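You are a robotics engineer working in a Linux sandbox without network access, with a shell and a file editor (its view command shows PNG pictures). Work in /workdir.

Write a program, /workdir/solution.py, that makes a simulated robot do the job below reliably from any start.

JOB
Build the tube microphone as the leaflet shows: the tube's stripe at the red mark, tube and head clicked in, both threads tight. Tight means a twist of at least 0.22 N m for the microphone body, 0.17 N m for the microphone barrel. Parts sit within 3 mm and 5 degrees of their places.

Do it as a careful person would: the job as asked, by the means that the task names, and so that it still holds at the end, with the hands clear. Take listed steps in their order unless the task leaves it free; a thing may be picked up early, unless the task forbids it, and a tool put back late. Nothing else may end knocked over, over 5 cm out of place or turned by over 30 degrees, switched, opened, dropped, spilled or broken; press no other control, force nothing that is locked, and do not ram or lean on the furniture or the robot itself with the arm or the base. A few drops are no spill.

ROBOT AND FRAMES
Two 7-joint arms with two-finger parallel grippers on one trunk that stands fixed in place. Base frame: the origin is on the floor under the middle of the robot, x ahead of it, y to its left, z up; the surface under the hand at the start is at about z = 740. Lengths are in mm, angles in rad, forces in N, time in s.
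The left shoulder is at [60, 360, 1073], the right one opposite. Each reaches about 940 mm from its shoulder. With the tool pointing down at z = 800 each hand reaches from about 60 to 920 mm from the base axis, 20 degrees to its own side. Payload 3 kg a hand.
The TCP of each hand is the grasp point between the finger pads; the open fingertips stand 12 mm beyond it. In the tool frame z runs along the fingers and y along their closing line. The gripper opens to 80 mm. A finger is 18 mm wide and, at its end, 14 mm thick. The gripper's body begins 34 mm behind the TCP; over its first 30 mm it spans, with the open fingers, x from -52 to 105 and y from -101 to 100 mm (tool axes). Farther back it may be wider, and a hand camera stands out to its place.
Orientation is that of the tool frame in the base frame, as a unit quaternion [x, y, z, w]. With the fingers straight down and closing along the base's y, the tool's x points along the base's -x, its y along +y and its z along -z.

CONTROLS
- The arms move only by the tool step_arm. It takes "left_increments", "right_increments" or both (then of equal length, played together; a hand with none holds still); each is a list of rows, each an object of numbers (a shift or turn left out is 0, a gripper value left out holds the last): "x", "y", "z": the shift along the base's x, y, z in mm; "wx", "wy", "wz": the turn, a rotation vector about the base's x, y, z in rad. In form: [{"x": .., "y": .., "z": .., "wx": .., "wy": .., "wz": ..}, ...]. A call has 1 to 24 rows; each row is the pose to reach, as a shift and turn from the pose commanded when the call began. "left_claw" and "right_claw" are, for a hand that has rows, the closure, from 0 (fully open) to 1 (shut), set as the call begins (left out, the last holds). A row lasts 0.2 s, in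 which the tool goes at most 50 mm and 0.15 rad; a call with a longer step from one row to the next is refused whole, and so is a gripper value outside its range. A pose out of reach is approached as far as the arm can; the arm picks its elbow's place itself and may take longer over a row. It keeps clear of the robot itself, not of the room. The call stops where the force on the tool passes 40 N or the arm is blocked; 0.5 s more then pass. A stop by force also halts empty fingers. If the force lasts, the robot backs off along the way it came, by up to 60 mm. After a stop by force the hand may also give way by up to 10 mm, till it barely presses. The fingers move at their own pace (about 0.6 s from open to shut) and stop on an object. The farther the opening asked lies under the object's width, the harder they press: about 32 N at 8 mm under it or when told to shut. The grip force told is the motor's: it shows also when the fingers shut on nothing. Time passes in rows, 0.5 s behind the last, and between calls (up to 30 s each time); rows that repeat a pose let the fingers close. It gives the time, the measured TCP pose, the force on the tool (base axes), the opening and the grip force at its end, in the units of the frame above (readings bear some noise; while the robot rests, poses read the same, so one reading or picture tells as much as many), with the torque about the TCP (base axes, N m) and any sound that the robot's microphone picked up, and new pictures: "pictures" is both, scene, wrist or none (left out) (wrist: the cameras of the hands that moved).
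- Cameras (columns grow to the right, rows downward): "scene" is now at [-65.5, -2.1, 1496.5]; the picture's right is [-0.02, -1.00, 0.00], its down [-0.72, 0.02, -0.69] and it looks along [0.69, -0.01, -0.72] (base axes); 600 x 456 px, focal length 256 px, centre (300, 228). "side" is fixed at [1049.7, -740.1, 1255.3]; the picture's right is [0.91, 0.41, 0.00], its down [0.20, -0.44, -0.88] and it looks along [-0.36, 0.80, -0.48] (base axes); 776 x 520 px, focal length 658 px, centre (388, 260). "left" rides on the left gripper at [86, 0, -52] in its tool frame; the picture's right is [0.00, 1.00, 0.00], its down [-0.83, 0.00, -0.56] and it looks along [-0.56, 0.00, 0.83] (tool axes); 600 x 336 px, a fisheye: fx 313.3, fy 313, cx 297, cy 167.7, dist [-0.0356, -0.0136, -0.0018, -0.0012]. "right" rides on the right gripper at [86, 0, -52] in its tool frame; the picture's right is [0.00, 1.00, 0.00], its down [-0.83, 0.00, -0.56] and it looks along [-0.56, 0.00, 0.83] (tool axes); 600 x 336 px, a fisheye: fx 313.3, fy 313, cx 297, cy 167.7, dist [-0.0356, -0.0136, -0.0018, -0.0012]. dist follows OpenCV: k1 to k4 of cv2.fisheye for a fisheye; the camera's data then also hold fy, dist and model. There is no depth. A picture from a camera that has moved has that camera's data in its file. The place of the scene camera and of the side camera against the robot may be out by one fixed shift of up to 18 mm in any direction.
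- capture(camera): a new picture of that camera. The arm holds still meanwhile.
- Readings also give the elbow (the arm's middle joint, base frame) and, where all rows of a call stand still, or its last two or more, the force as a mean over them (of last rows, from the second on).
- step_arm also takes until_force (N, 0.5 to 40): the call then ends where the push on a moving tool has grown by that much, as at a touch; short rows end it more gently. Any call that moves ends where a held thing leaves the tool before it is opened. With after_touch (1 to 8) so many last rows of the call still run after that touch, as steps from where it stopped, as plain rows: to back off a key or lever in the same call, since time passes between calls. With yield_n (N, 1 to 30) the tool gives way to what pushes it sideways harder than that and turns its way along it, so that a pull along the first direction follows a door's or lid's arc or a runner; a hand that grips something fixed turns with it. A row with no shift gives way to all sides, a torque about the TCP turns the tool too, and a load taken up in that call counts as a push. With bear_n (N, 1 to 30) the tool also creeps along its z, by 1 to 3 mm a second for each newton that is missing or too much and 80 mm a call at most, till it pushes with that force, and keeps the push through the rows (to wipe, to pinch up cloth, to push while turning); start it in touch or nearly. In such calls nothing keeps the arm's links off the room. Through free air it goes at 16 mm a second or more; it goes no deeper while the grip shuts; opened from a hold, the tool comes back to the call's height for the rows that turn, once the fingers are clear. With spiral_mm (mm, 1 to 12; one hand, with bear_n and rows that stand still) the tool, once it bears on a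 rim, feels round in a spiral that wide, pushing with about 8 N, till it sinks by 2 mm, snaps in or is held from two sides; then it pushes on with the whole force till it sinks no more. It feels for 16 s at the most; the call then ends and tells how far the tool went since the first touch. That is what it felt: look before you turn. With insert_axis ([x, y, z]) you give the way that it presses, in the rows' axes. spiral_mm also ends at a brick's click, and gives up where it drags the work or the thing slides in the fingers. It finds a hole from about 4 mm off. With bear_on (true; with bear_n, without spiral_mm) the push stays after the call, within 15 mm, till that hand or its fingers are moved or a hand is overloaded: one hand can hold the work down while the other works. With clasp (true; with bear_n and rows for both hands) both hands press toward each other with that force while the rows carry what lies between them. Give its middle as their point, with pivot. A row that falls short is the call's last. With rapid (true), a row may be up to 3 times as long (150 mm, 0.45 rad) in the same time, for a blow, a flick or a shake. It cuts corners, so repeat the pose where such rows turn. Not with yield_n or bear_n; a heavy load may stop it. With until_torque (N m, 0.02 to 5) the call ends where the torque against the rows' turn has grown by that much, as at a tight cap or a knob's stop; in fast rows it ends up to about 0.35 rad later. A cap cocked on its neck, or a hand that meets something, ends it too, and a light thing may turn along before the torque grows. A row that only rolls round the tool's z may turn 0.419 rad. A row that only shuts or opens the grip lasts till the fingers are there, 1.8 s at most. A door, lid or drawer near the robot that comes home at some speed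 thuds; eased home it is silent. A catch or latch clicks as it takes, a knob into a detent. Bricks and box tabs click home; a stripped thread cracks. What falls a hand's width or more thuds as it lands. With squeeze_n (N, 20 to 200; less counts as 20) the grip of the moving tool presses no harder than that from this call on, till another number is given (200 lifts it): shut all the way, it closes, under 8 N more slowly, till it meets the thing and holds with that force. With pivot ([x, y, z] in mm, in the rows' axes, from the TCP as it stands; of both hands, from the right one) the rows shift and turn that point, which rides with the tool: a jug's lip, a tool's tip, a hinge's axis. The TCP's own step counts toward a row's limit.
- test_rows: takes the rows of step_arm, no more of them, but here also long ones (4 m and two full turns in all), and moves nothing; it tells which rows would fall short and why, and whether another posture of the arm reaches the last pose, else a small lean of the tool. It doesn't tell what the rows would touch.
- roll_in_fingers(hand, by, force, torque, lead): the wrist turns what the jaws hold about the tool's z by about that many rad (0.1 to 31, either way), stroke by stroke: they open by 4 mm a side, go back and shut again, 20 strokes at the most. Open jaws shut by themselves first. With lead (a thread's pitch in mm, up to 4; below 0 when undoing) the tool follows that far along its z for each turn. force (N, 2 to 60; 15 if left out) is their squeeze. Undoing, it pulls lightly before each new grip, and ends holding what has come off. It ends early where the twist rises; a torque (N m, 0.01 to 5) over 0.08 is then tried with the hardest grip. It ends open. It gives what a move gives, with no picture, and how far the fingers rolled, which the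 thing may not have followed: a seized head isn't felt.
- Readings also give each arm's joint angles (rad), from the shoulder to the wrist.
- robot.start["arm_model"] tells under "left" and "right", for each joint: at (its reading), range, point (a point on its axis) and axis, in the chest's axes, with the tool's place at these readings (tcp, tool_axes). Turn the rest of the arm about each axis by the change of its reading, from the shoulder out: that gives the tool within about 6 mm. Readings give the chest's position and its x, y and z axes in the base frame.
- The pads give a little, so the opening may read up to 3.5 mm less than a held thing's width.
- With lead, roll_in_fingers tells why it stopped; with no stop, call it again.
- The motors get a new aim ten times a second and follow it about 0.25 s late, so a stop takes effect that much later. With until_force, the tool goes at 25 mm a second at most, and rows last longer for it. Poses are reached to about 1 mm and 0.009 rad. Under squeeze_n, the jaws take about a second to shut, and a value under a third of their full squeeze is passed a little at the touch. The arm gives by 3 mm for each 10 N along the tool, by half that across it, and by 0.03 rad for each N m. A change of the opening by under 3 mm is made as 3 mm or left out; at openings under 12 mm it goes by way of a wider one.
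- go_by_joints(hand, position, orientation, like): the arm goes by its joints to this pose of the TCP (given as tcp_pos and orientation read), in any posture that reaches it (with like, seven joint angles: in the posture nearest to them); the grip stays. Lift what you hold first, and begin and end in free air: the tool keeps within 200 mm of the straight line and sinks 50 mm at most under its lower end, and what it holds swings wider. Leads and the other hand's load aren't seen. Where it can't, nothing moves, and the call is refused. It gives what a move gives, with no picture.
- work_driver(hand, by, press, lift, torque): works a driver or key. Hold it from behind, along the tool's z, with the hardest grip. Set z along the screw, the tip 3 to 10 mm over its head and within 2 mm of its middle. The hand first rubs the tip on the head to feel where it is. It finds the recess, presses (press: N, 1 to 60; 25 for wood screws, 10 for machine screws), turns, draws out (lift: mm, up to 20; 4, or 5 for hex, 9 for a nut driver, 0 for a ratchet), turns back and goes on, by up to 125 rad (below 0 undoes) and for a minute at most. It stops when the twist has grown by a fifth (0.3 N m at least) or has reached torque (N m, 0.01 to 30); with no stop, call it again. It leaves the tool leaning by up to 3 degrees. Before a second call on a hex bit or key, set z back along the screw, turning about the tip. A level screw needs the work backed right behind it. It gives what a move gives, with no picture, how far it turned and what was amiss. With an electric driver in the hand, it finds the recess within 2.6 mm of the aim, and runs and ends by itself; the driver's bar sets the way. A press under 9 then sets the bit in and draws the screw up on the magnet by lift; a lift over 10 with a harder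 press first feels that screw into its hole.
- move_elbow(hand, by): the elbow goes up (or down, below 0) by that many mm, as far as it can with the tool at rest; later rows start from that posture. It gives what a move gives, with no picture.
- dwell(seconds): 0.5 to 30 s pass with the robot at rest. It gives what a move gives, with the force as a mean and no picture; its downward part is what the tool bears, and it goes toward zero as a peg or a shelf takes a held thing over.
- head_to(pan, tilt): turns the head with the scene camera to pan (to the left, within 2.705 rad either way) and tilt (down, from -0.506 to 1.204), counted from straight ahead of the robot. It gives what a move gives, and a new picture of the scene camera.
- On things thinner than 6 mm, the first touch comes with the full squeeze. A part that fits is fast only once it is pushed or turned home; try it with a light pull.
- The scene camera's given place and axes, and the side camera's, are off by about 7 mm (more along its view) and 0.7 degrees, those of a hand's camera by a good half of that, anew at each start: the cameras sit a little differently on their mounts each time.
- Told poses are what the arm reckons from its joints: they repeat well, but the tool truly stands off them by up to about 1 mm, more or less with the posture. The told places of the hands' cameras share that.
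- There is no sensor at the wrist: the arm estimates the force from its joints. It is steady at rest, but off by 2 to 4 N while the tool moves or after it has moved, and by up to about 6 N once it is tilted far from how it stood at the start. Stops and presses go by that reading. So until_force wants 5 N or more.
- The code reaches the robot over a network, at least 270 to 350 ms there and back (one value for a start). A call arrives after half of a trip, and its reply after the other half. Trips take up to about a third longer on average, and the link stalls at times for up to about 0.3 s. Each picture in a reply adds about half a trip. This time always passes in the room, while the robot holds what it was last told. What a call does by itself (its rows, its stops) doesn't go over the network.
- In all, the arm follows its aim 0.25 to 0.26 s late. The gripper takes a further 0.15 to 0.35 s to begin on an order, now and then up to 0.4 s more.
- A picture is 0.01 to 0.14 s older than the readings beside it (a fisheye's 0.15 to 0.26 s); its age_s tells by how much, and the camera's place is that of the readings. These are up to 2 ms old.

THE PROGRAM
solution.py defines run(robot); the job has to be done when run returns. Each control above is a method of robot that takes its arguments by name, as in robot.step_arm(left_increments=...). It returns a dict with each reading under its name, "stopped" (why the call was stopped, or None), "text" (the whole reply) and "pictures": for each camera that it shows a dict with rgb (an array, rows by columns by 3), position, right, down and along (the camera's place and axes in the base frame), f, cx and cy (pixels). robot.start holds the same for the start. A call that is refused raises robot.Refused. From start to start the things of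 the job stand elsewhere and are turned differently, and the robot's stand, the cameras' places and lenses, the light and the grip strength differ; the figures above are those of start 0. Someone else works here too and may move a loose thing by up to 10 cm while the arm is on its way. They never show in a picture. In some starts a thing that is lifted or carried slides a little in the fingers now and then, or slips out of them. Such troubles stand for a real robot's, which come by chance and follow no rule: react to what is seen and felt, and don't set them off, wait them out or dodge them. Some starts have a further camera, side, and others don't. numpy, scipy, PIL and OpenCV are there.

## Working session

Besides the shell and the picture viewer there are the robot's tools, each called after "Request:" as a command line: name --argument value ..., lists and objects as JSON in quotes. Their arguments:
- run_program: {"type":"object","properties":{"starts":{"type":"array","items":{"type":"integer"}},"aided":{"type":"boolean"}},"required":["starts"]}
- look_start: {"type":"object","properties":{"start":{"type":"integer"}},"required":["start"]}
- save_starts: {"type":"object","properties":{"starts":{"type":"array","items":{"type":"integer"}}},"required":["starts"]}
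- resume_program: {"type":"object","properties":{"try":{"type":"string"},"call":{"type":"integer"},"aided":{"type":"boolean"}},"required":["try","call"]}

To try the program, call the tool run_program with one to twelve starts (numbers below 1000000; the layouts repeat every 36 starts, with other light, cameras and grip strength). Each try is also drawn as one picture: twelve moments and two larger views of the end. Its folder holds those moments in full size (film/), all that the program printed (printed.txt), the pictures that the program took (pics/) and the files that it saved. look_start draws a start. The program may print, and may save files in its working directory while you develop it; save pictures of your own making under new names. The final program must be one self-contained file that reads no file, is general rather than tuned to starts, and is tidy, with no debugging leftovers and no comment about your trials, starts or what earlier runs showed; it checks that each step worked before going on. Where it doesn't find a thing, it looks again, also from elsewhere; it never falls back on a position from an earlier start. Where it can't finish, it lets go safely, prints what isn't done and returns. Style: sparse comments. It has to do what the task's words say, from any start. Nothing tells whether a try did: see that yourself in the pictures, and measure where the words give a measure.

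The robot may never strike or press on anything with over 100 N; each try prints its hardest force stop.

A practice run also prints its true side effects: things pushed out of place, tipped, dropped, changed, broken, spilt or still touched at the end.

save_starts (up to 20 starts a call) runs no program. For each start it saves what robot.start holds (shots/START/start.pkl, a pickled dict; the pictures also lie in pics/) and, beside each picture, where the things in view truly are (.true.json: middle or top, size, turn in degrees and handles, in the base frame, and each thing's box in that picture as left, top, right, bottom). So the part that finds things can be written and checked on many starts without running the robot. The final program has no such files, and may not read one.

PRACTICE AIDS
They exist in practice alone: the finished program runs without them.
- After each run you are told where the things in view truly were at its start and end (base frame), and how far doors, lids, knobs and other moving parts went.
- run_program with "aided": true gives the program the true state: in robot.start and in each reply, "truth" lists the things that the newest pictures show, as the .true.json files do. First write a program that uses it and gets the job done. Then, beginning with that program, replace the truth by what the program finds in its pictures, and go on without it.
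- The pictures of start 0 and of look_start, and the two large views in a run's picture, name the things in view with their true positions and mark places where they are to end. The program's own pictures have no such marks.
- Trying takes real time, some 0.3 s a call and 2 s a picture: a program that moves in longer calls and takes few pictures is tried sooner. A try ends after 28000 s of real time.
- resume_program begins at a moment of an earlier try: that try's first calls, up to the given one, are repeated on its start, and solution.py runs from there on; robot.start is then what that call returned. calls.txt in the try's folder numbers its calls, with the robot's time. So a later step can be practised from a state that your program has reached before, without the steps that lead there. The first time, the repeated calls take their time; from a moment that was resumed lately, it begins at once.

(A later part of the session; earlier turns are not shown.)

```bash
cd /workdir/dev; cat f_arm.py g_rig.py
```

```text
# ---------------------------------------------------------------- the arms

LINKS = np.array([(0, 0, 0), (0, 0, 0), (0, 0, 316), (82.5, 0, 0), (-82.5, 0, 384), (0, 0, 0), (-88, 0, 107)])
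CAMERA = pose((86.3, 0, -51.3), turn(Y * -0.597) @ turn(Z * np.pi / 2))
DOWN = spin(Y, np.pi)
STRETCH = 0.55  # the elbow is straight a little under this angle

# Balls (link, x, y, z, radius) that cover the right arm with room to spare; the left one is its mirror image.
ARM_BALLS = np.array([
    (2, 0, 0, -150, 80), (2, 30, 0, -50, 85), (3, 0, 35, 0, 78), (3, 0, -35, 0, 78), (3, -82, 0, 85, 78),
    (4, 0, 0, -230, 74), (4, 0, 45, -170, 68), (4, 0, 80, -115, 55), (4, 0, 80, -60, 58), (4, 0, 75, 0, 68),
    (5, 0, 0, 0, 64), (5, -44, 0, 0, 60), (5, -88, 0, -45, 56), (5, -88, 0, 0, 56), (5, -88, 0, 45, 55),
    (6, 0, 0, -28, 54), (6, 0, 62, -26, 40), (6, 0, -62, -26, 40)])


def lattice(xs, ys, zs, radius):
    return np.array([(x, y, z, radius) for x in xs for y in ys for z in zs], float)


PALM_BALLS = np.vstack([
    lattice((-20, 0, 20), np.linspace(-94, 94, 11), (-42,), 9),
    lattice((-14, 14), np.linspace(-86, 86, 7), (-64, -88), 19),
    lattice((-47,), (-13, 13), (-41, -67), 6),
    lattice((80, 96), (-9, 9), (-52, -72), 10), lattice((55,), (0,), (-80,), 12)])
OUTER_BALLS = np.vstack([lattice((0,), np.linspace(-80, 80, 5), (-66,), 32), [(88, 0, -64, 24), (-32, 0, -56, 22)]])
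FINGER = np.vstack([lattice((-6, 6), (3, 11), (9, -3), 3), lattice((-4, 4), (14,), (-15,), 7),
                    lattice((-4, 4), (19,), (-27,), 8)])


def hand_balls(opening):
    finger = FINGER + (0, opening / 2, 0, 0)
    return np.vstack([PALM_BALLS, finger, finger * (1, -1, 1, 1)])


def hand_solid(opening):
    half = opening / 2
    fingers = [Box((-11, 11), sorted((s * (half - 1), s * (half + thick))), zs)
               for s in (-1, 1) for thick, zs in ((16, (-12, 14)), (28, (-36, -10)))]
    return Group(Box((-30, 30), (-102, 102), (-100, -34)), *fingers)


class Arm:
    """Kinematics, for many postures at once."""

    def __init__(self, name, start):
        model = start["arm_model"][name]
        self.name, self.side = name, 1 if name == "left" else -1
        self.shoulder = np.add(start["chest position"], model["point"][0])
        self.low, self.high = np.array(model["range"]).T
        self.low[3], self.middle = STRETCH, (self.low[6] + self.high[6]) / 2
        self.axes = np.array([-self.side * Z, Y] * 3 + [-self.side * Z])

    def frames(self, Q):
        """The frames of the seven links and of the tool."""
        Q = np.reshape(Q, (-1, 7))
        steps = np.tile(np.eye(4), (len(Q), 8, 1, 1))
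        steps[:, :7, :3, :3] = turn((Q[..., None] * self.axes).reshape(-1, 3)).reshape(-1, 7, 3, 3)
        steps[:, :, :3, 3] = np.vstack([self.shoulder, LINKS[1:], 100 * Z])
        for k in range(1, 8):
            steps[:, k] = steps[:, k - 1] @ steps[:, k]
        return steps

    def tool(self, q):
        return self.frames(q)[0, 7]

    def solve(self, goals, Q, rounds):
        """Moves the postures to the goals by least joint motion, as the robot does. Also tells which got there."""
        Q = np.array(Q, float).reshape(-1, 7)
        goals = np.broadcast_to(goals, (len(Q), 4, 4))
        todo = np.arange(len(Q))
        for _ in range(rounds + 1):
            F = self.frames(Q[todo])
            tip = F[:, 7, :3, 3]
            error = np.c_[(goals[todo, :3, 3] - tip) / 300, rotvec(goals[todo, :3, :3] @ F[:, 7, :3, :3].mT)]
            off = np.linalg.norm(error, axis=1) > 1e-3
            todo, F, tip, error = todo[off], F[off], tip[off], error[off]
            if not len(todo):
                break
            axes = np.einsum("nkij,kj->nki", F[:, :7, :3, :3], self.axes)
            JT = np.concatenate([np.cross(axes, tip[:, None] - F[:, :7, :3, 3]) / 300, axes], 2)
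            step = (JT @ np.linalg.solve(JT.mT @ JT + 3e-4 * np.eye(6), error[..., None]))[..., 0]
            Q[todo] += step / np.maximum(1, abs(step).max(1, keepdims=True) / 0.5)
            Q[:, :6] = np.clip(Q[:, :6], self.low[:6], self.high[:6])
        reached = np.ones(len(Q), bool)
        reached[todo] = False
        return Q, reached

    def postures(self, goals):
        """Postures with the elbow up, out and in that reach the goals, and the goal that each reaches."""
        swings = np.array([0.0, 0.6, 1.1, 1.5, -0.5, -0.9])
        offset = goals[:, :3, 3] - 207 * goals[:, :3, 2] - self.shoulder
        near = np.flatnonzero(np.linalg.norm(offset, axis=1) < 810)
        index, swing = np.repeat(near, len(swings)), np.tile(swings, len(near))
        if not len(index):
            return np.zeros((0, 7)), index
        Q = np.tile([0, 0.4, 0, 2.0, 0, 0.9, 0], (len(index), 1))
        Q[:, 0] = -self.side * bearing(offset[index].T) - 0.75 * swing
        Q[:, 1:6] += np.c_[0.6 * swing ** 2, swing, 0 * swing, -swing, 0.3 * swing ** 2]
        twist = self.frames(Q)[:, 7, :3, :3].mT @ goals[index, :3, :3]
        Q[:, 6] = -self.side * np.arctan2(twist[:, 1, 0] - twist[:, 0, 1], twist[:, 0, 0] + twist[:, 1, 1])
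        Q, reached = self.solve(goals[index], Q, 20)
        Q[:, 6] = self.middle + wrap(Q[:, 6] - self.middle)
        return Q[reached], index[reached]

    def ease(self, Q):
        return np.minimum(Q - self.low, self.high - Q).min(-1)

    def balls(self, Q, in_hand):
        """Centres and radii of the arm's balls, followed by the ones given in the tool frame."""
        F = self.frames(Q)
        link = F[:, ARM_BALLS[:, 0].astype(int)]
        local = ARM_BALLS[:, 1:4] * (1, -self.side, 1)
        arm = np.einsum("nkij,kj->nki", link[..., :3, :3], local) + link[..., :3, 3]
        hand = in_hand[:, :3] @ F[:, 7, :3, :3].mT + F[:, 7, None, :3, 3]
        return np.concatenate([arm, hand], 1), np.r_[ARM_BALLS[:, 4], in_hand[:, 3]]


# ---------------------------------------------------------------- planning and moving

TRUNK = Box((-300, 150), (-460, 460), (0, 1150))
SELF = (ARM_BALLS[:, 0] == 4) & (ARM_BALLS[:, 3] < -50)


class Rig:
    """The robot with what it knows of the table."""

    def __init__(self, robot):
        self.robot, self.reading = robot, dict(robot.start)
        self.arms = {hand: Arm(hand, robot.start) for hand in HANDS}
        self.mounts = {hand: np.eye(4) for hand in HANDS}
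        self.bias = {hand: np.zeros(3) for hand in HANDS}
        self.at = {hand: self.told(hand) for hand in HANDS}
        self.casts = dict.fromkeys(HANDS)
        self.things, self.fences = {}, []
        self.held = {}  # hand: (part, its pose in the tool frame)
        self.widths, self.snapped = {}, False

    def call(self, control, **arguments):
        try:
            reply = getattr(self.robot, control)(**arguments)
        except self.robot.Refused as refusal:
            raise Trouble(f"{control} was refused: {refusal}") from None
        self.reading.update(reply)
        sounds = re.findall("snap|pop", " ".join(re.findall("heard:.*", reply["text"])))
        self.snapped = sounds[-1] == "snap" if sounds else self.snapped
        return reply

    def told(self, hand):
        axes = Rotation.from_quat(self.reading[f"{hand}_orientation"]).as_matrix()
        return pose(self.reading[f"{hand}_tcp_pos"] + self.bias[hand], axes)

    def joints(self, hand):
        return np.array(self.reading[f"{hand}_joint angles"])

    def opening(self, hand):
        return self.reading[f"{hand}_grip_width"]

    def look(self, hand):
        view = View(self.call("capture", camera=hand)["pictures"][hand], self.mounts[hand])
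        self.at[hand] = view.tool = view.told @ inv(CAMERA)
        self.bias[hand] = view.tool[:3, 3] - self.reading[f"{hand}_tcp_pos"]
        view.hand, view.opening, view.cast = hand, self.opening(hand), self.casts[hand]
        view.blockers = [(view.tool, hand_solid(view.opening))]
        return view

    def clearance(self, hand, Q, opening, load=None, floor=TABLE, skip=(), partner=None):
        """Least distance of the arm, the hand and its load from everything else, for each posture."""
        in_hand = hand_balls(opening)
        n, palm, fingers = np.cumsum([len(ARM_BALLS), len(PALM_BALLS), 2 * len(FINGER)])
        if load:
            name, grip = load
            in_hand = np.vstack([in_hand, np.c_[put(grip, BULK[name][:, :3]), BULK[name][:, 3]]])
        centres, radii = self.arms[hand].balls(Q, in_hand)
        radii[n:palm] += 2
        room = centres[..., 2] - radii - floor
        room[:, palm:] += 1
        room[:, fingers:] += 10

        other, things = OTHER[hand], dict(self.things)
        if other in self.held and other not in skip:
            things[self.held[other][0]] = self.at[other] @ self.held[other][1]
        for name, T in things.items():
            if name not in skip:
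                near = np.linalg.norm(centres - T[:3, 3], axis=-1) - radii < EXTENT[name] + 30
                found = SHAPES[name].distance(put(inv(T), centres[near])) - SLACK.get(name, 0)
                room[near] = np.minimum(room[near], found - np.broadcast_to(radii, near.shape)[near])
        for box in self.fences:
            room = np.minimum(room, box.distance(centres) - radii)

        if other not in skip:
            others, sizes = self.arms[other].balls(self.joints(other) if partner is None else partner, OUTER_BALLS)
            for centre, size in zip(others[0], sizes):
                if (abs(centre - centres[:, :n]).max(-1) < 330).any():
                    room = np.minimum(room, np.linalg.norm(centres - centre, axis=-1) - radii - size)
        room[:, 9:] = np.minimum(room[:, 9:], TRUNK.distance(centres[:, 9:]) - radii[9:])
        for k in np.flatnonzero(SELF):
            own = np.linalg.norm(centres[:, n:] - centres[:, k, None], axis=-1) - radii[n:] - radii[k]
            room[:, n:] = np.minimum(room[:, n:], own)
        return room.min(1)

    def plan(self, hand, paths, opening, load=None, from_here=False, **options):
        """Rates straight-line paths of the tool, and gives the best posture to begin each in."""
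        arm, paths = self.arms[hand], np.array(paths)
        first, index = arm.postures(paths[:, 0])
        if from_here:
            first, index = np.tile(self.joints(hand), (len(paths), 1)), np.arange(len(paths))
        Q, ease, room = first, np.full(len(first), 0.4), np.full(len(first), 20.0)
        for k in range(paths.shape[1]):
            if len(Q):
                Q, reached = arm.solve(paths[index, k], Q, 8)
                ease = np.minimum(ease, arm.ease(Q))
                keep = reached & (ease > 0.06)
                if keep.any():
                    room[keep] = np.minimum(room[keep], self.clearance(hand, Q[keep], opening, load, **options))
                keep &= room > 0
                first, index, Q, ease, room = (a[keep] for a in (first, index, Q, ease, room))
        merit = (np.sqrt(ease / 0.4) + np.sqrt(room / 20) - 0.1 * abs(first[:, 4])
                 - 0.03 * abs(first - self.joints(hand)).max(1))
        scores, postures = np.full(len(paths), -np.inf), np.zeros((len(paths), 7))
        order = np.argsort(merit)
        scores[index[order]], postures[index[order]] = merit[order], first[order]
        return scores, postures

    def lifts(self, hand, q, room):
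        """Postures higher and higher over q, that keep off things and off the end of the arm's reach."""
        arm, chain = self.arms[hand], [q]
        ways = np.vstack([(0, 0, 50), circle(20, 45, 15)[0], circle(45, 35, 35)[0]])
        while len(chain) < 10 and arm.tool(chain[-1])[2, 3] < 1130:
            Q, reached = arm.solve(np.array([moved(arm.tool(chain[-1]), way) for way in ways]), [chain[-1]] * len(ways), 10)
            least = np.min([room(Q + share * (chain[-1] - Q)) for share in (0, 0.25, 0.5, 0.75)], axis=0)
            good = reached & (arm.ease(Q) > 0.03) & (least > min(room(chain[-1])[0] - 2, 3))
            if not good.any():
                break
            chain.append(Q[np.argmax(np.where(good, np.minimum(room(Q), 22) + 0.2 * ways[:, 2], -np.inf))])
        return chain

    def route(self, hand, goal):
        """Postures that lead to the goal clear of everything, as low as may be."""
        arm = self.arms[hand]
        room = lambda Q: self.clearance(hand, Q, self.opening(hand), self.held.get(hand), TABLE + 30)
        free = lambda a, b: room(line(a, b, 0.03)).min() > min(room([a, b]).min() - 2, 15)
        ups, downs = (self.lifts(hand, end, room) for end in (self.joints(hand), goal))
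        pairs = sorted(np.ndindex(len(ups), len(downs)), key=lambda pair: sum(pair) + max(pair))
        stops = next((ups[:i + 1] + downs[j::-1] for i, j in pairs
                      if room([ups[i], downs[j]]).min() > 8 and free(ups[i], downs[j])), None)
        random = np.random.default_rng(0)
        for _ in range(200 if stops is None else 0):
            via = np.clip((ups[-1] + downs[-1]) / 2 + random.normal(0, 0.5, 7), arm.low + 0.1, arm.high - 0.1)
            if room(via)[0] > 20 and free(ups[-1], via) and free(via, downs[-1]):
                stops = [*ups, via, *downs[::-1]]
                break
        if stops is None:
            raise Trouble(f"there is no clear way for the {hand} arm")
        for k in range(len(stops) - 2, 0, -1):
            if between(*np.diff([arm.tool(q)[:3, 3] for q in stops[k - 1:k + 2]], axis=0) + 1e-6) < 0.1 and free(*stops[k - 1:k + 2:2]):
                del stops[k]
        return stops[1:]

    def swing(self, hand, goal):
        """Moves the joints evenly to a posture."""
        hops = int(np.ceil((abs(goal - self.joints(hand)) / ([0.9] * 6 + [2.5]) - 0.01).max()))
        for q in np.linspace(self.joints(hand), goal, hops + 1)[1:]:
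            T = self.arms[hand].tool(q)
            reply = self.call("go_by_joints", hand=hand, position=T[:3, 3].tolist(), like=q.tolist(),
                              orientation=Rotation.from_matrix(T[:3, :3]).as_quat().tolist())
            self.at[hand] = self.told(hand)
            self.check_grip(hand, reply)
            if reply["stopped"]:
                raise Trouble(reply["stopped"])

    def check_grip(self, hand, reply):
        if hand in self.held and (self.opening(hand) < self.widths[hand] - 4 or "left the tool" in str(reply["stopped"])):
            raise Trouble(f"the {self.held.pop(hand)[0]} has slipped out of the fingers")

    def travel(self, hand, goal):
        for stop in self.route(hand, goal):
            self.swing(hand, stop)

    def go(self, hand, paths, costs=0.0, **options):
        """Travels to the beginning of the best of these paths, and tells which it is."""
        scores, postures = self.plan(hand, paths, self.opening(hand), self.held.get(hand), **options)
        best = np.argmax(scores - costs)
        if scores[best] == -np.inf:
            raise Trouble(f"the {hand} arm can't get there")
        self.travel(hand, postures[best])
        return best

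    def step(self, hand, goal, speed=120, rest=0, **options):
        """One straight move of the tool."""
        here = self.at[hand]
        way = np.r_[goal[:3, 3] - here[:3, 3], rotvec(goal[:3, :3] @ here[:3, :3].T)]
        count = max(np.linalg.norm(way[:3]) / (0.2 * speed), np.linalg.norm(way[3:]) / 0.12, 1)
        count = min(int(np.ceil(count)), 24 - rest)
        rows = [dict(zip(("x", "y", "z", "wx", "wy", "wz"), (way * min(1, (k + 1) / count)).tolist()))
                for k in range(count + rest)]
        reply = self.call("step_arm", **{f"{hand}_increments": rows}, **options)
        self.at[hand] = self.told(hand) if reply["stopped"] or "bear_n" in options else goal
        self.check_grip(hand, reply)
        return reply

    def glide(self, hand, goal, speed=120):
        """Moves the tool in a straight line through free air."""
        for _ in range(3):
            stopped = self.step(hand, goal, speed)["stopped"]
            if stopped:
                raise Trouble(stopped)
            if gap(self.told(hand), goal) < 3:
                return
            self.at[hand] = self.told(hand)
        raise Trouble(f"the {hand} arm fell short")

    def jaws(self, hand, opening):
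        if abs(self.opening(hand) - opening) > 1:
            self.step(hand, self.at[hand], rest=2, **{f"{hand}_claw": float(np.clip(1 - opening / 80, 0, 1))})

    def park(self, hand):
        side = self.arms[hand].side
        spot = shift(400, 520 * side, 1130)
        if gap(self.at[hand], spot) > 20:
            self.go(hand, [[spot @ spin(Z, side * yaw) @ DOWN] for yaw in (0.4, -1.2, -2.4)])
```

```bash
cd /workdir/dev; cat h_scout.py i_hands.py
```

```text
# ---------------------------------------------------------------- keeping track of the things

STATIONS = (((430, 340), (430, 40), (730, 40), (730, 340)), ((580, 480), (380, 190), (590, 190), (800, 190)))
YAWS = np.linspace(0, 2 * np.pi, 24, endpoint=False)
LOOSE = ("ring", "barrel", "body", "tube", "head", "washer")
RACKED = shift(-62, 0, 2)
STANDING = (4, 4, 0.1, 0.003, 0.003, 0.02)


def grasp(height, yaw=0.0, lean=0.0):
    """A tool pose in a part's frame. It leans about the closing line; -pi/2 puts the camera by the lower end."""
    return spin(Z, yaw) @ shift(z=height) @ DOWN @ spin(Y, lean)


def backed(T, *distances):
    return [T @ shift(z=-distance) for distance in distances]


def aim(eye, target, right):
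    """The tool pose that puts the hand's camera at the eye, looking at the target."""
    z = unit(np.subtract(target, eye))
    x = unit(right - z * (right @ z))
    return pose(eye, np.c_[x, np.cross(z, x), z]) @ inv(CAMERA)


def rolled_like(T, model):
    """The pose turned about its own z to lie nearest to the model."""
    twist = T[:3, :3].T @ model[:3, :3]
    return T @ spin(Z, np.arctan2(twist[1, 0] - twist[0, 1], twist[0, 0] + twist[1, 1]))


class Scout(Rig):
    def known(self, *but):
        return [(T, SHAPES[name]) for name, T in self.things.items() if name not in but]

    def room(self, points, *but):
        """Distance of the points from the nearest thing."""
        return np.min([shape.distance(put(inv(T), points)) for T, shape in self.known(*but)], axis=0)

    def note(self, name, T, quality, doubt):
        if quality > doubt:
            self.things[name] = T
        return quality > doubt

    def empty_hands(self):
        return [hand for hand in HANDS if hand not in self.held]

    def overview(self, stations):
        """Pictures of the whole table from both hands, taken high above it."""
        views = []
        for hand in self.empty_hands():
            self.park(OTHER[hand])
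            for x, y in stations:
                eye = np.array([x, y * self.arms[hand].side, 1160.0])
                near = x < 600
                self.go(hand, [[aim(eye, (x + 90 if near else x - 10, 0.94 * eye[1], TABLE), Y if near else -Y)]])
                views.append(self.look(hand))
            if self.casts[hand] is None:
                own = views[-len(stations):]
                self.casts[hand], self.mounts[hand] = mat_colour(own), find_mount(own)
                for view in own:
                    view.cast = self.casts[hand]
        return views

    def find(self, names):
        """Finds these things anew, from more places if need be. Gives the pictures."""
        views, last = [], {name: self.things[name] for name in names if name in self.things and name != "shield"}
        for stations, doubt in zip(STATIONS, (0.3, 0.2)):
            views += self.overview(stations)
            self.things = {name: T for name, T in self.things.items() if name not in names}
            for name in last:
                self.note(name, *Search(name, views, self.known()).settle(last[name]), 0.4)
            for name in names:
                if name == "shield" and "rack" in self.things:
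                    self.note(name, *fit(SHAPES[name], self.things["rack"] @ RACKED, views, STANDING), 0.35)
                if name not in self.things:
                    self.note(name, *Search(name, views, self.known()).best(), doubt)
            if all(name in self.things for name in names):
                break
        return views

    def study_tube(self):
        """From afar its glass hardly shows, nor so which way it lies."""
        if "tube" in self.things:
            self.spot("tube", self.peer(put(self.things["tube"], 15 * Z), distance=110))

    def survey(self):
        for hand in HANDS:
            self.jaws(hand, 80)
            self.glide(hand, moved(self.at[hand], max(1110 - self.at[hand][2, 3], 0) * Z))
        views = self.find(("leaflet", "rack", "shield", "foot", *LOOSE))
        for name in ("leaflet", "rack", "foot"):
            if name not in self.things:
                raise Trouble(f"the {name} isn't to be seen")
        upright = [(T, SHAPES[name]) for name, T in self.things.items()
                   if name in ("foot", "rack", "ring", "body", "washer") and T[2, 2] > 0.99]
        for hand in HANDS:
            self.mounts[hand] = find_mount([view for view in views if view.hand == hand], upright)
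        self.fence_off(Search("foot", views, self.known()))
        self.study_tube()

    def fence_off(self, search):
        """Keeps the arms out of what lies beyond the sides of the mat."""
        for side in (-1, 1):
            ys = side * np.arange(380, 800, 10)
            ground = np.stack(np.meshgrid(np.arange(450, 900, 15), ys, [TABLE], indexing="ij"), -1)[:, :, 0]
            beyond = ys[np.median(search.presence("mat", ground), axis=0) < 0.2]
            if len(beyond):
                self.fences.append(Box((200, 1300), sorted((beyond[0] + 10 * side, 1500 * side)), (0, 1010)))

    def peer(self, point, distance=90):
        """A close picture of a point, from the hand that gets there best."""
        slants = [(yaw, lean) for yaw in YAWS[::2] for lean in (0, -0.3, 0.3, -0.6)]
        paths = [backed(shift(*point) @ grasp(0, *slant), distance) for slant in slants]
        costs = np.abs(slants)[:, 1]
        hand = max(self.empty_hands(), key=lambda hand: (self.plan(hand, paths, 80, skip=(OTHER[hand],))[0] - costs).max())
        self.park(OTHER[hand])
        self.go(hand, paths, costs)
        return self.look(hand)

    def spot(self, name, view):
        """Looks for a part on the table near its last place. Tells whether it is there."""
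        last = self.things[name]
        view.cast = light_at(view, last[:3, 3])
        search = Search(name, [view], self.known(name))
        T, quality = search.settle(last)
        for radius, doubt in ((40, 0.45), (130, 0.3)):
            if quality < doubt:
                other = search.best(last[:2, 3] - radius, last[:2, 3] + radius)
                T, quality = other if other[1] > quality + 0.1 else (T, quality)
        return self.note(name, T, quality, 0.25)


# ---------------------------------------------------------------- taking and passing parts

# Height of the grasp point on a part, and the width there: from its top end, and from its side.
END_GRIP = {"foot": (14, 10), "washer": (13, 43), "body": (20, 52), "tube": (38, 27), "ring": (13, 39),
            "barrel": (76, 52), "head": (1, 50), "shield": (212, 10)}
SIDE_GRIP = {"tube": (8, 33), "barrel": (26, 52), "head": (-32, 23), "shield": (108, 12)}
SPARE_GRIPS = {"tube": ((8, 33), (28, 27), (40, 27)), "barrel": ((20, 52), (50, 52), (72, 52)),
               "body": ((8, 52), (20, 52), (42, 40))}
THREADS = ("body", "barrel")
PLAY = 16
ROLLS = np.array([spin(Z, yaw) for yaw in YAWS])
Grasp = namedtuple("Grasp", "pose width cost")
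Choice = namedtuple("Choice", "hand grasp opening posture")


def end_grasps(name, leans=(0,)):
    height, width = END_GRIP[name]
    base, yaws = STUD if name == "foot" else np.eye(4), YAWS[6::12] if name == "shield" else YAWS
    return [Grasp(base @ grasp(height + min(8 * abs(lean), 3) * (height < 15), yaw, lean), width,
                  1.5 * abs(lean) + (name == "foot") * abs(np.cos(yaw)))  # the foot droops unless pinched lengthwise
            for yaw in yaws for lean in {*leans, *np.negative(leans)}]


def side_grasps(name):
    height, width = SIDE_GRIP[name]
    yaws, backs = (YAWS[::12], (6, 9)) if name == "shield" else (YAWS, (0, 5))
    return [Grasp(grasp(height, yaw, -np.pi / 2 - lean) @ shift(z=-back), width, abs(lean) + back / 10)
            for yaw in yaws for lean in (0, -0.15, 0.15, 0.3, 0.5) for back in backs]


def any_grasps(name, T):
    """Grasps that will do to bring a part to a better place, or to turn it over."""
    leans, tilt = np.arange(-7, 8) / 8, between(T[:3, 2], Z)
    over = lambda height, yaws, rolls, width: [
        Grasp(inv(T) @ shift(*put(T, height * Z)) @ grasp(0, yaw, lean) @ spin(X, roll), width, abs(lean))
        for yaw in yaws for lean in leans[1::2] for roll in rolls]
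    if name == "head":
        return over(0, YAWS, (-0.25, 0, 0.25), 50)
    if name not in SPARE_GRIPS:
        return end_grasps(name, leans[1::2])
    grasps = [Grasp(grasp(height, yaw, flip * tilt + lean) @ shift(z=-3), width, abs(lean))
              for height, width in SPARE_GRIPS[name] for yaw in YAWS for lean in leans
              for flip in ((1,) if abs(T[2, 2]) > 0.9 else (-1, 1))]
    if name == "tube":
        grasps += over(22, bearing(T[:, 2]) + np.array([-0.5, 0.5]) * np.pi, (0,), 71)
    return grasps


def from_above(tool):
    return tool[2, 2] < -0.6 and abs(tool[2, 1]) < 0.55


def laid_down(name, G, width):
    """The most usual way in which a part held at G can be put on the table, and its rank. None if there is none."""
    balls = hand_balls(min(width + PLAY, 80))
    for rank, rest in enumerate(RESTS[name]):
        rests = rest @ (ROLLS if name in ROUND else ROLLS[::12])
        tools = rests @ G
        free = (tools[:, 2, :3] @ balls[:, :3].T + tools[:, 2, 3:] - balls[:, 3]).min(1) > 0
        if free.any():
            return rests[free][tools[free, 2, 2].argmin()], rank
    return None, None


class Hands(Scout):
    makeshift = False  # whether the held part has to be set down and taken anew

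    def choose(self, name, grasps, hands=HANDS, play=PLAY):
        """The hand that can best take a part, with its best grasp, or None."""
        T, options = self.things[name], []
        for width in {g.width for g in grasps}:
            closed, opening = hand_balls(width + 4), min(width + play, 80)
            fit_for = [g for g in grasps if g.width == width and from_above(T @ g.pose)
                       and (SHAPES[name].distance(put(g.pose, closed[:, :3])) > closed[:, 3]).all()]
            for hand in hands if fit_for else ():
                paths = [[*backed(T @ g.pose, 80, 40, 15, 0), moved(T @ g.pose, 25 * Z)] for g in fit_for]
                scores, postures = self.plan(hand, paths, opening, skip=(OTHER[hand], name))
                options += [(score - g.cost - 2 * abs((T @ g.pose)[2, 1]), Choice(hand, g, opening, q))
                            for score, g, q in zip(scores, fit_for, postures) if score > -np.inf]
        return max(options, key=lambda option: option[0])[1] if options else None

    def best_grasp(self, name, users):
        """A grasp that gets the part by its top end into one of these hands, at once or by passing it."""
        if self.things[name][2, 2] > 0.9:
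            upright = self.choose(name, end_grasps(name), users)
            return upright or name not in THREADS and self.choose(name, end_grasps(name, (0.15, 0.3, 0.45)), users)
        return name in SIDE_GRIP and self.choose(name, side_grasps(name), [OTHER[hand] for hand in users])

    def spare_grasp(self, name, below=np.inf):
        T, grasps = self.things[name], []
        for g in any_grasps(name, T) if name in ROUND else side_grasps(name):
            rest, rank = laid_down(name, g.pose, g.width) if from_above(T @ g.pose) else (None, None)
            if rest is not None and rank < below:
                grasps.append(g._replace(cost=g.cost + 1 + (rest @ g.pose)[2, 2] + 4 * rank))
        return self.choose(name, grasps) or self.choose(name, grasps, play=8)

    def sight(self, hand, name):
        """Looks at a thing close up. Tells whether it is there."""
        view, T = self.look(hand), self.things[name]
        if name == "foot":
            T = shift(*T[:2, 3], TABLE) @ spin(Z, bearing(T[:, 0]))
            freedom = (4, 4, 0.1, 1e-4, 1e-4, 0.12)
            return self.note(name, *fit(SHAPES[name], T, [view], freedom, T @ STUD, self.known(name)), 0.4)
        if T[2, 2] > 0.9 and (name == "shield" or T[2, 3] > TABLE + 10):
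            return self.note(name, *fit(SHAPES[name], T, [view], STANDING, others=self.known(name, "rack")), 0.3)
        return self.spot(name, view)

    def close_in(self, hand, name, G, width, T):
        """Feels its way to the grasp G on a part at T, and shuts the fingers. Draws back if that fails."""
        opening = self.opening(hand)
        self.glide(hand, T @ G @ shift(z=-25))
        self.step(hand, T @ G, 25, until_force=12)
        if gap(self.at[hand], T @ G) < 4:
            self.jaws(hand, max(width - (4 if name == "ring" else 12), 0))
        if not width - min(8, width / 2) < self.opening(hand) < width + 3:
            self.jaws(hand, opening)
            self.glide(hand, T @ G @ shift(z=-80))
            raise Trouble(f"the fingers didn't get hold of the {name}")
        self.held[hand], self.widths[hand] = (name, inv(G)), self.opening(hand)

    def pick(self, name, choice):
        """Grips a part, unless a close look shows that the grasp won't do."""
        hand, G, planned = choice.hand, choice.grasp.pose, self.things[name]
        self.park(OTHER[hand])
        self.jaws(hand, choice.opening)
        self.travel(hand, choice.posture)
        for distance in (80, 40):
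            if not self.sight(hand, name):
                raise Trouble(f"the {name} isn't where it was")
            T = rolled_like(self.things[name], planned) if name in ROUND else self.things[name]
            path = backed(T @ G, distance, 40, 15, 0)
            if (gap(T, planned) > 15 or between(T[:3, 2], planned[:3, 2]) > 0.3
                    or self.plan(hand, [path], choice.opening, from_here=True, skip=(name,))[0][0] == -np.inf):
                return False
            self.glide(hand, path[0])
            self.glide(hand, path[1])
            planned = T
        self.close_in(hand, name, G, choice.grasp.width, T)
        del self.things[name]
        return True

    def check_load(self, hand, view=None):
        """Finds how the part now sits in the fingers. A tilt is hard to see from here, so it has to be plain."""
        name, grip = self.held[hand]
        view = view or self.look(hand)
        (T, share), (tilted, more) = (fit(SHAPES[name], view.tool @ grip, [view], freedom, view.tool) for freedom in
                                      ((1.5, 0.2, 1.5, 1e-4, 1e-4, 1e-4), (4, 0.2, 4, 1e-4, 0.12, 1e-4)))
        self.held[hand] = name, inv(view.tool) @ (tilted if more > share + 0.12 else T)

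    def open_up(self, hand):
        name, grip = self.held.pop(hand)
        self.things[name] = self.at[hand] @ grip
        self.jaws(hand, min(self.widths[hand] + PLAY, 80))

    def let_go(self, hand, back=60):
        if hand in self.held:
            self.open_up(hand)
        self.glide(hand, self.at[hand] @ shift(z=-back))

    def free_spots(self):
        """Places on the mat, the roomiest and nearest to the middle first."""
        spots = lattice(range(440, 821, 30), range(-330, 331, 30), (TABLE + 20,), 0)[:, :3]
        room = np.minimum(self.room(spots), self.room(spots + 80 * Z))
        merit = np.minimum(room, 130) - 0.15 * np.linalg.norm(spots[:, :2] - (600, 0), axis=1)
        return [shift(*spots[k, :2], TABLE) for k in np.argsort(-merit) if room[k] > 55]

    def put_down(self, hand, users=None):
        """Sets the held part down, where it can be taken well for these hands."""
        self.check_load(hand)
        name, grip = self.held[hand]
        rest, rank = laid_down(name, inv(grip) @ shift(z=-2), self.widths[hand])
        for spot in self.free_spots()[:40] if rest is not None else ():
            places = spot @ ROLLS @ rest
            paths = [[moved(T, 50 * Z), *backed(T, 0, 60)] for T in places @ inv(grip)]
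            scores, postures = self.plan(hand, paths, self.widths[hand] + PLAY, (name, grip), floor=TABLE - 2, skip=(OTHER[hand],))
            for k in np.argsort(-scores)[:min(4, (scores > -np.inf).sum())]:
                self.things[name] = places[k]
                handy = not users or self.best_grasp(name, users) or rank and self.spare_grasp(name, rank)
                del self.things[name]
                if handy:
                    self.park(OTHER[hand])
                    self.travel(hand, postures[k])
                    self.glide(hand, moved(paths[k][1], 12 * Z))
                    self.step(hand, moved(paths[k][1], -3 * Z), 15, until_force=6)
                    self.let_go(hand)
                    self.things[name] = places[k]
                    return
        raise Trouble(f"there is no room to set the {name} down")

    def meet(self, holder, own, theirs, opening):
        """Slants the held part between the hands, and brings the other one before the grasp `theirs`."""
        other = OTHER[holder]
        name, grip = self.held[holder]
        grip = rolled_like(grip, inv(own))
        self.held[holder] = name, grip
        side = self.arms[holder if own[2, 2] < -0.7 else other].side
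        sites = np.array([shift(x, y, z) @ spin(Z, yaw + side * np.pi / 2) @ spin(Y, np.pi / 4) @ shift(z=-END_GRIP[name][0])
                          for x in range(450, 751, 60) for y in range(-200, 201, 100) for z in (860, 900, 950, 1000)
                          for yaw in (-0.5, 0, 0.5)])
        sweep = circle(110, END_GRIP[name][0] + 55, 20)[0]
        sites = sites[[self.room(put(T, sweep)).min() > 40 for T in sites]]
        holding, first = self.plan(holder, [backed(T @ inv(grip), 0, 50, 100) for T in sites], 60, (name, grip), skip=(other,))
        coming, _ = self.plan(other, [backed(T @ theirs, 80, 40, 0) for T in sites], opening, skip=(holder,))
        merit = holding + coming - sites[:, 2, 3] / 150
        for k in np.argsort(-merit)[:min(12, (merit > -np.inf).sum())]:
            if self.plan(other, [backed(sites[k] @ theirs, 80, 40, 0)], opening, partner=first[k], skip=(name,))[0][0] > -np.inf:
                self.park(other)
                self.travel(holder, first[k])
                self.jaws(other, opening)
                self.check_load(holder)
                self.go(other, [backed(self.at[holder] @ self.held[holder][1] @ theirs, 80, 40, 0)], skip=(name,))
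                return
        raise Trouble(f"there is no room for both hands at the {name}")

    def watch(self, holder):
        """The other hand's picture of the held part, and the part's pose in it."""
        name, grip = self.held[holder]
        view = self.look(OTHER[holder])
        view.blockers.append((self.at[holder], hand_solid(self.opening(holder))))
        T, share = fit(SHAPES[name], self.at[holder] @ grip, [view], (2, 2, 2, 1e-4, 0.03, 1e-4), self.at[holder])
        return view, T

    def face(self, holder):
        """Brings the other hand before the free end of the held part. Gives its grasp and width there."""
        name, grip = self.held[holder]
        end = grasp(END_GRIP[name][0], np.pi if name in ROUND else np.pi / 2), END_GRIP[name][1]
        side = grasp(SIDE_GRIP[name][0], 0, -np.pi / 2), SIDE_GRIP[name][1]
        own, theirs = (end, side) if grip[2, 2] < -0.7 else (side, end)
        self.meet(holder, own[0], theirs[0], theirs[1] + PLAY)
        return theirs

    def hand_over(self, giver):
        """Passes a part that is held from its side to the other hand's grip on its top end, or the other way."""
        taker, name = OTHER[giver], self.held[giver][0]
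        G, width = self.face(giver)
        for _ in range(2):
            _, T = self.watch(giver)
            self.glide(taker, T @ G @ shift(z=-50))
        self.close_in(taker, name, G, width, T)
        del self.held[giver]
        self.jaws(giver, 80)
        self.glide(giver, self.at[giver] @ shift(z=-80))

    def take(self, name, users):
        """Gets a part by its top end into one of these hands, and tells which."""
        for _ in range(10):
            hand = next(iter(self.held), None)
            if hand and self.makeshift:
                self.put_down(hand, users)
            elif hand and self.held[hand][1][2, 2] > -0.7:
                self.hand_over(hand)
            elif hand:
                return hand
            elif name not in self.things:
                raise Trouble(f"the {name} isn't to be seen")
            else:
                best = self.best_grasp(name, users)
                choice, self.makeshift = best or self.spare_grasp(name), not best
                if not choice:
                    break
                if self.pick(name, choice):
                    self.glide(choice.hand, moved(self.at[choice.hand], 25 * Z), 60)
        raise Trouble(f"no hand can take the {name}")

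    def empty(self):
        """Sets down what is held."""
        for hand, (name, grip) in list(self.held.items()):
            if laid_down(name, inv(grip) @ shift(z=-2), self.widths[hand])[0] is None and name in SIDE_GRIP:
                self.hand_over(hand)
            self.put_down(next(iter(self.held)))
```

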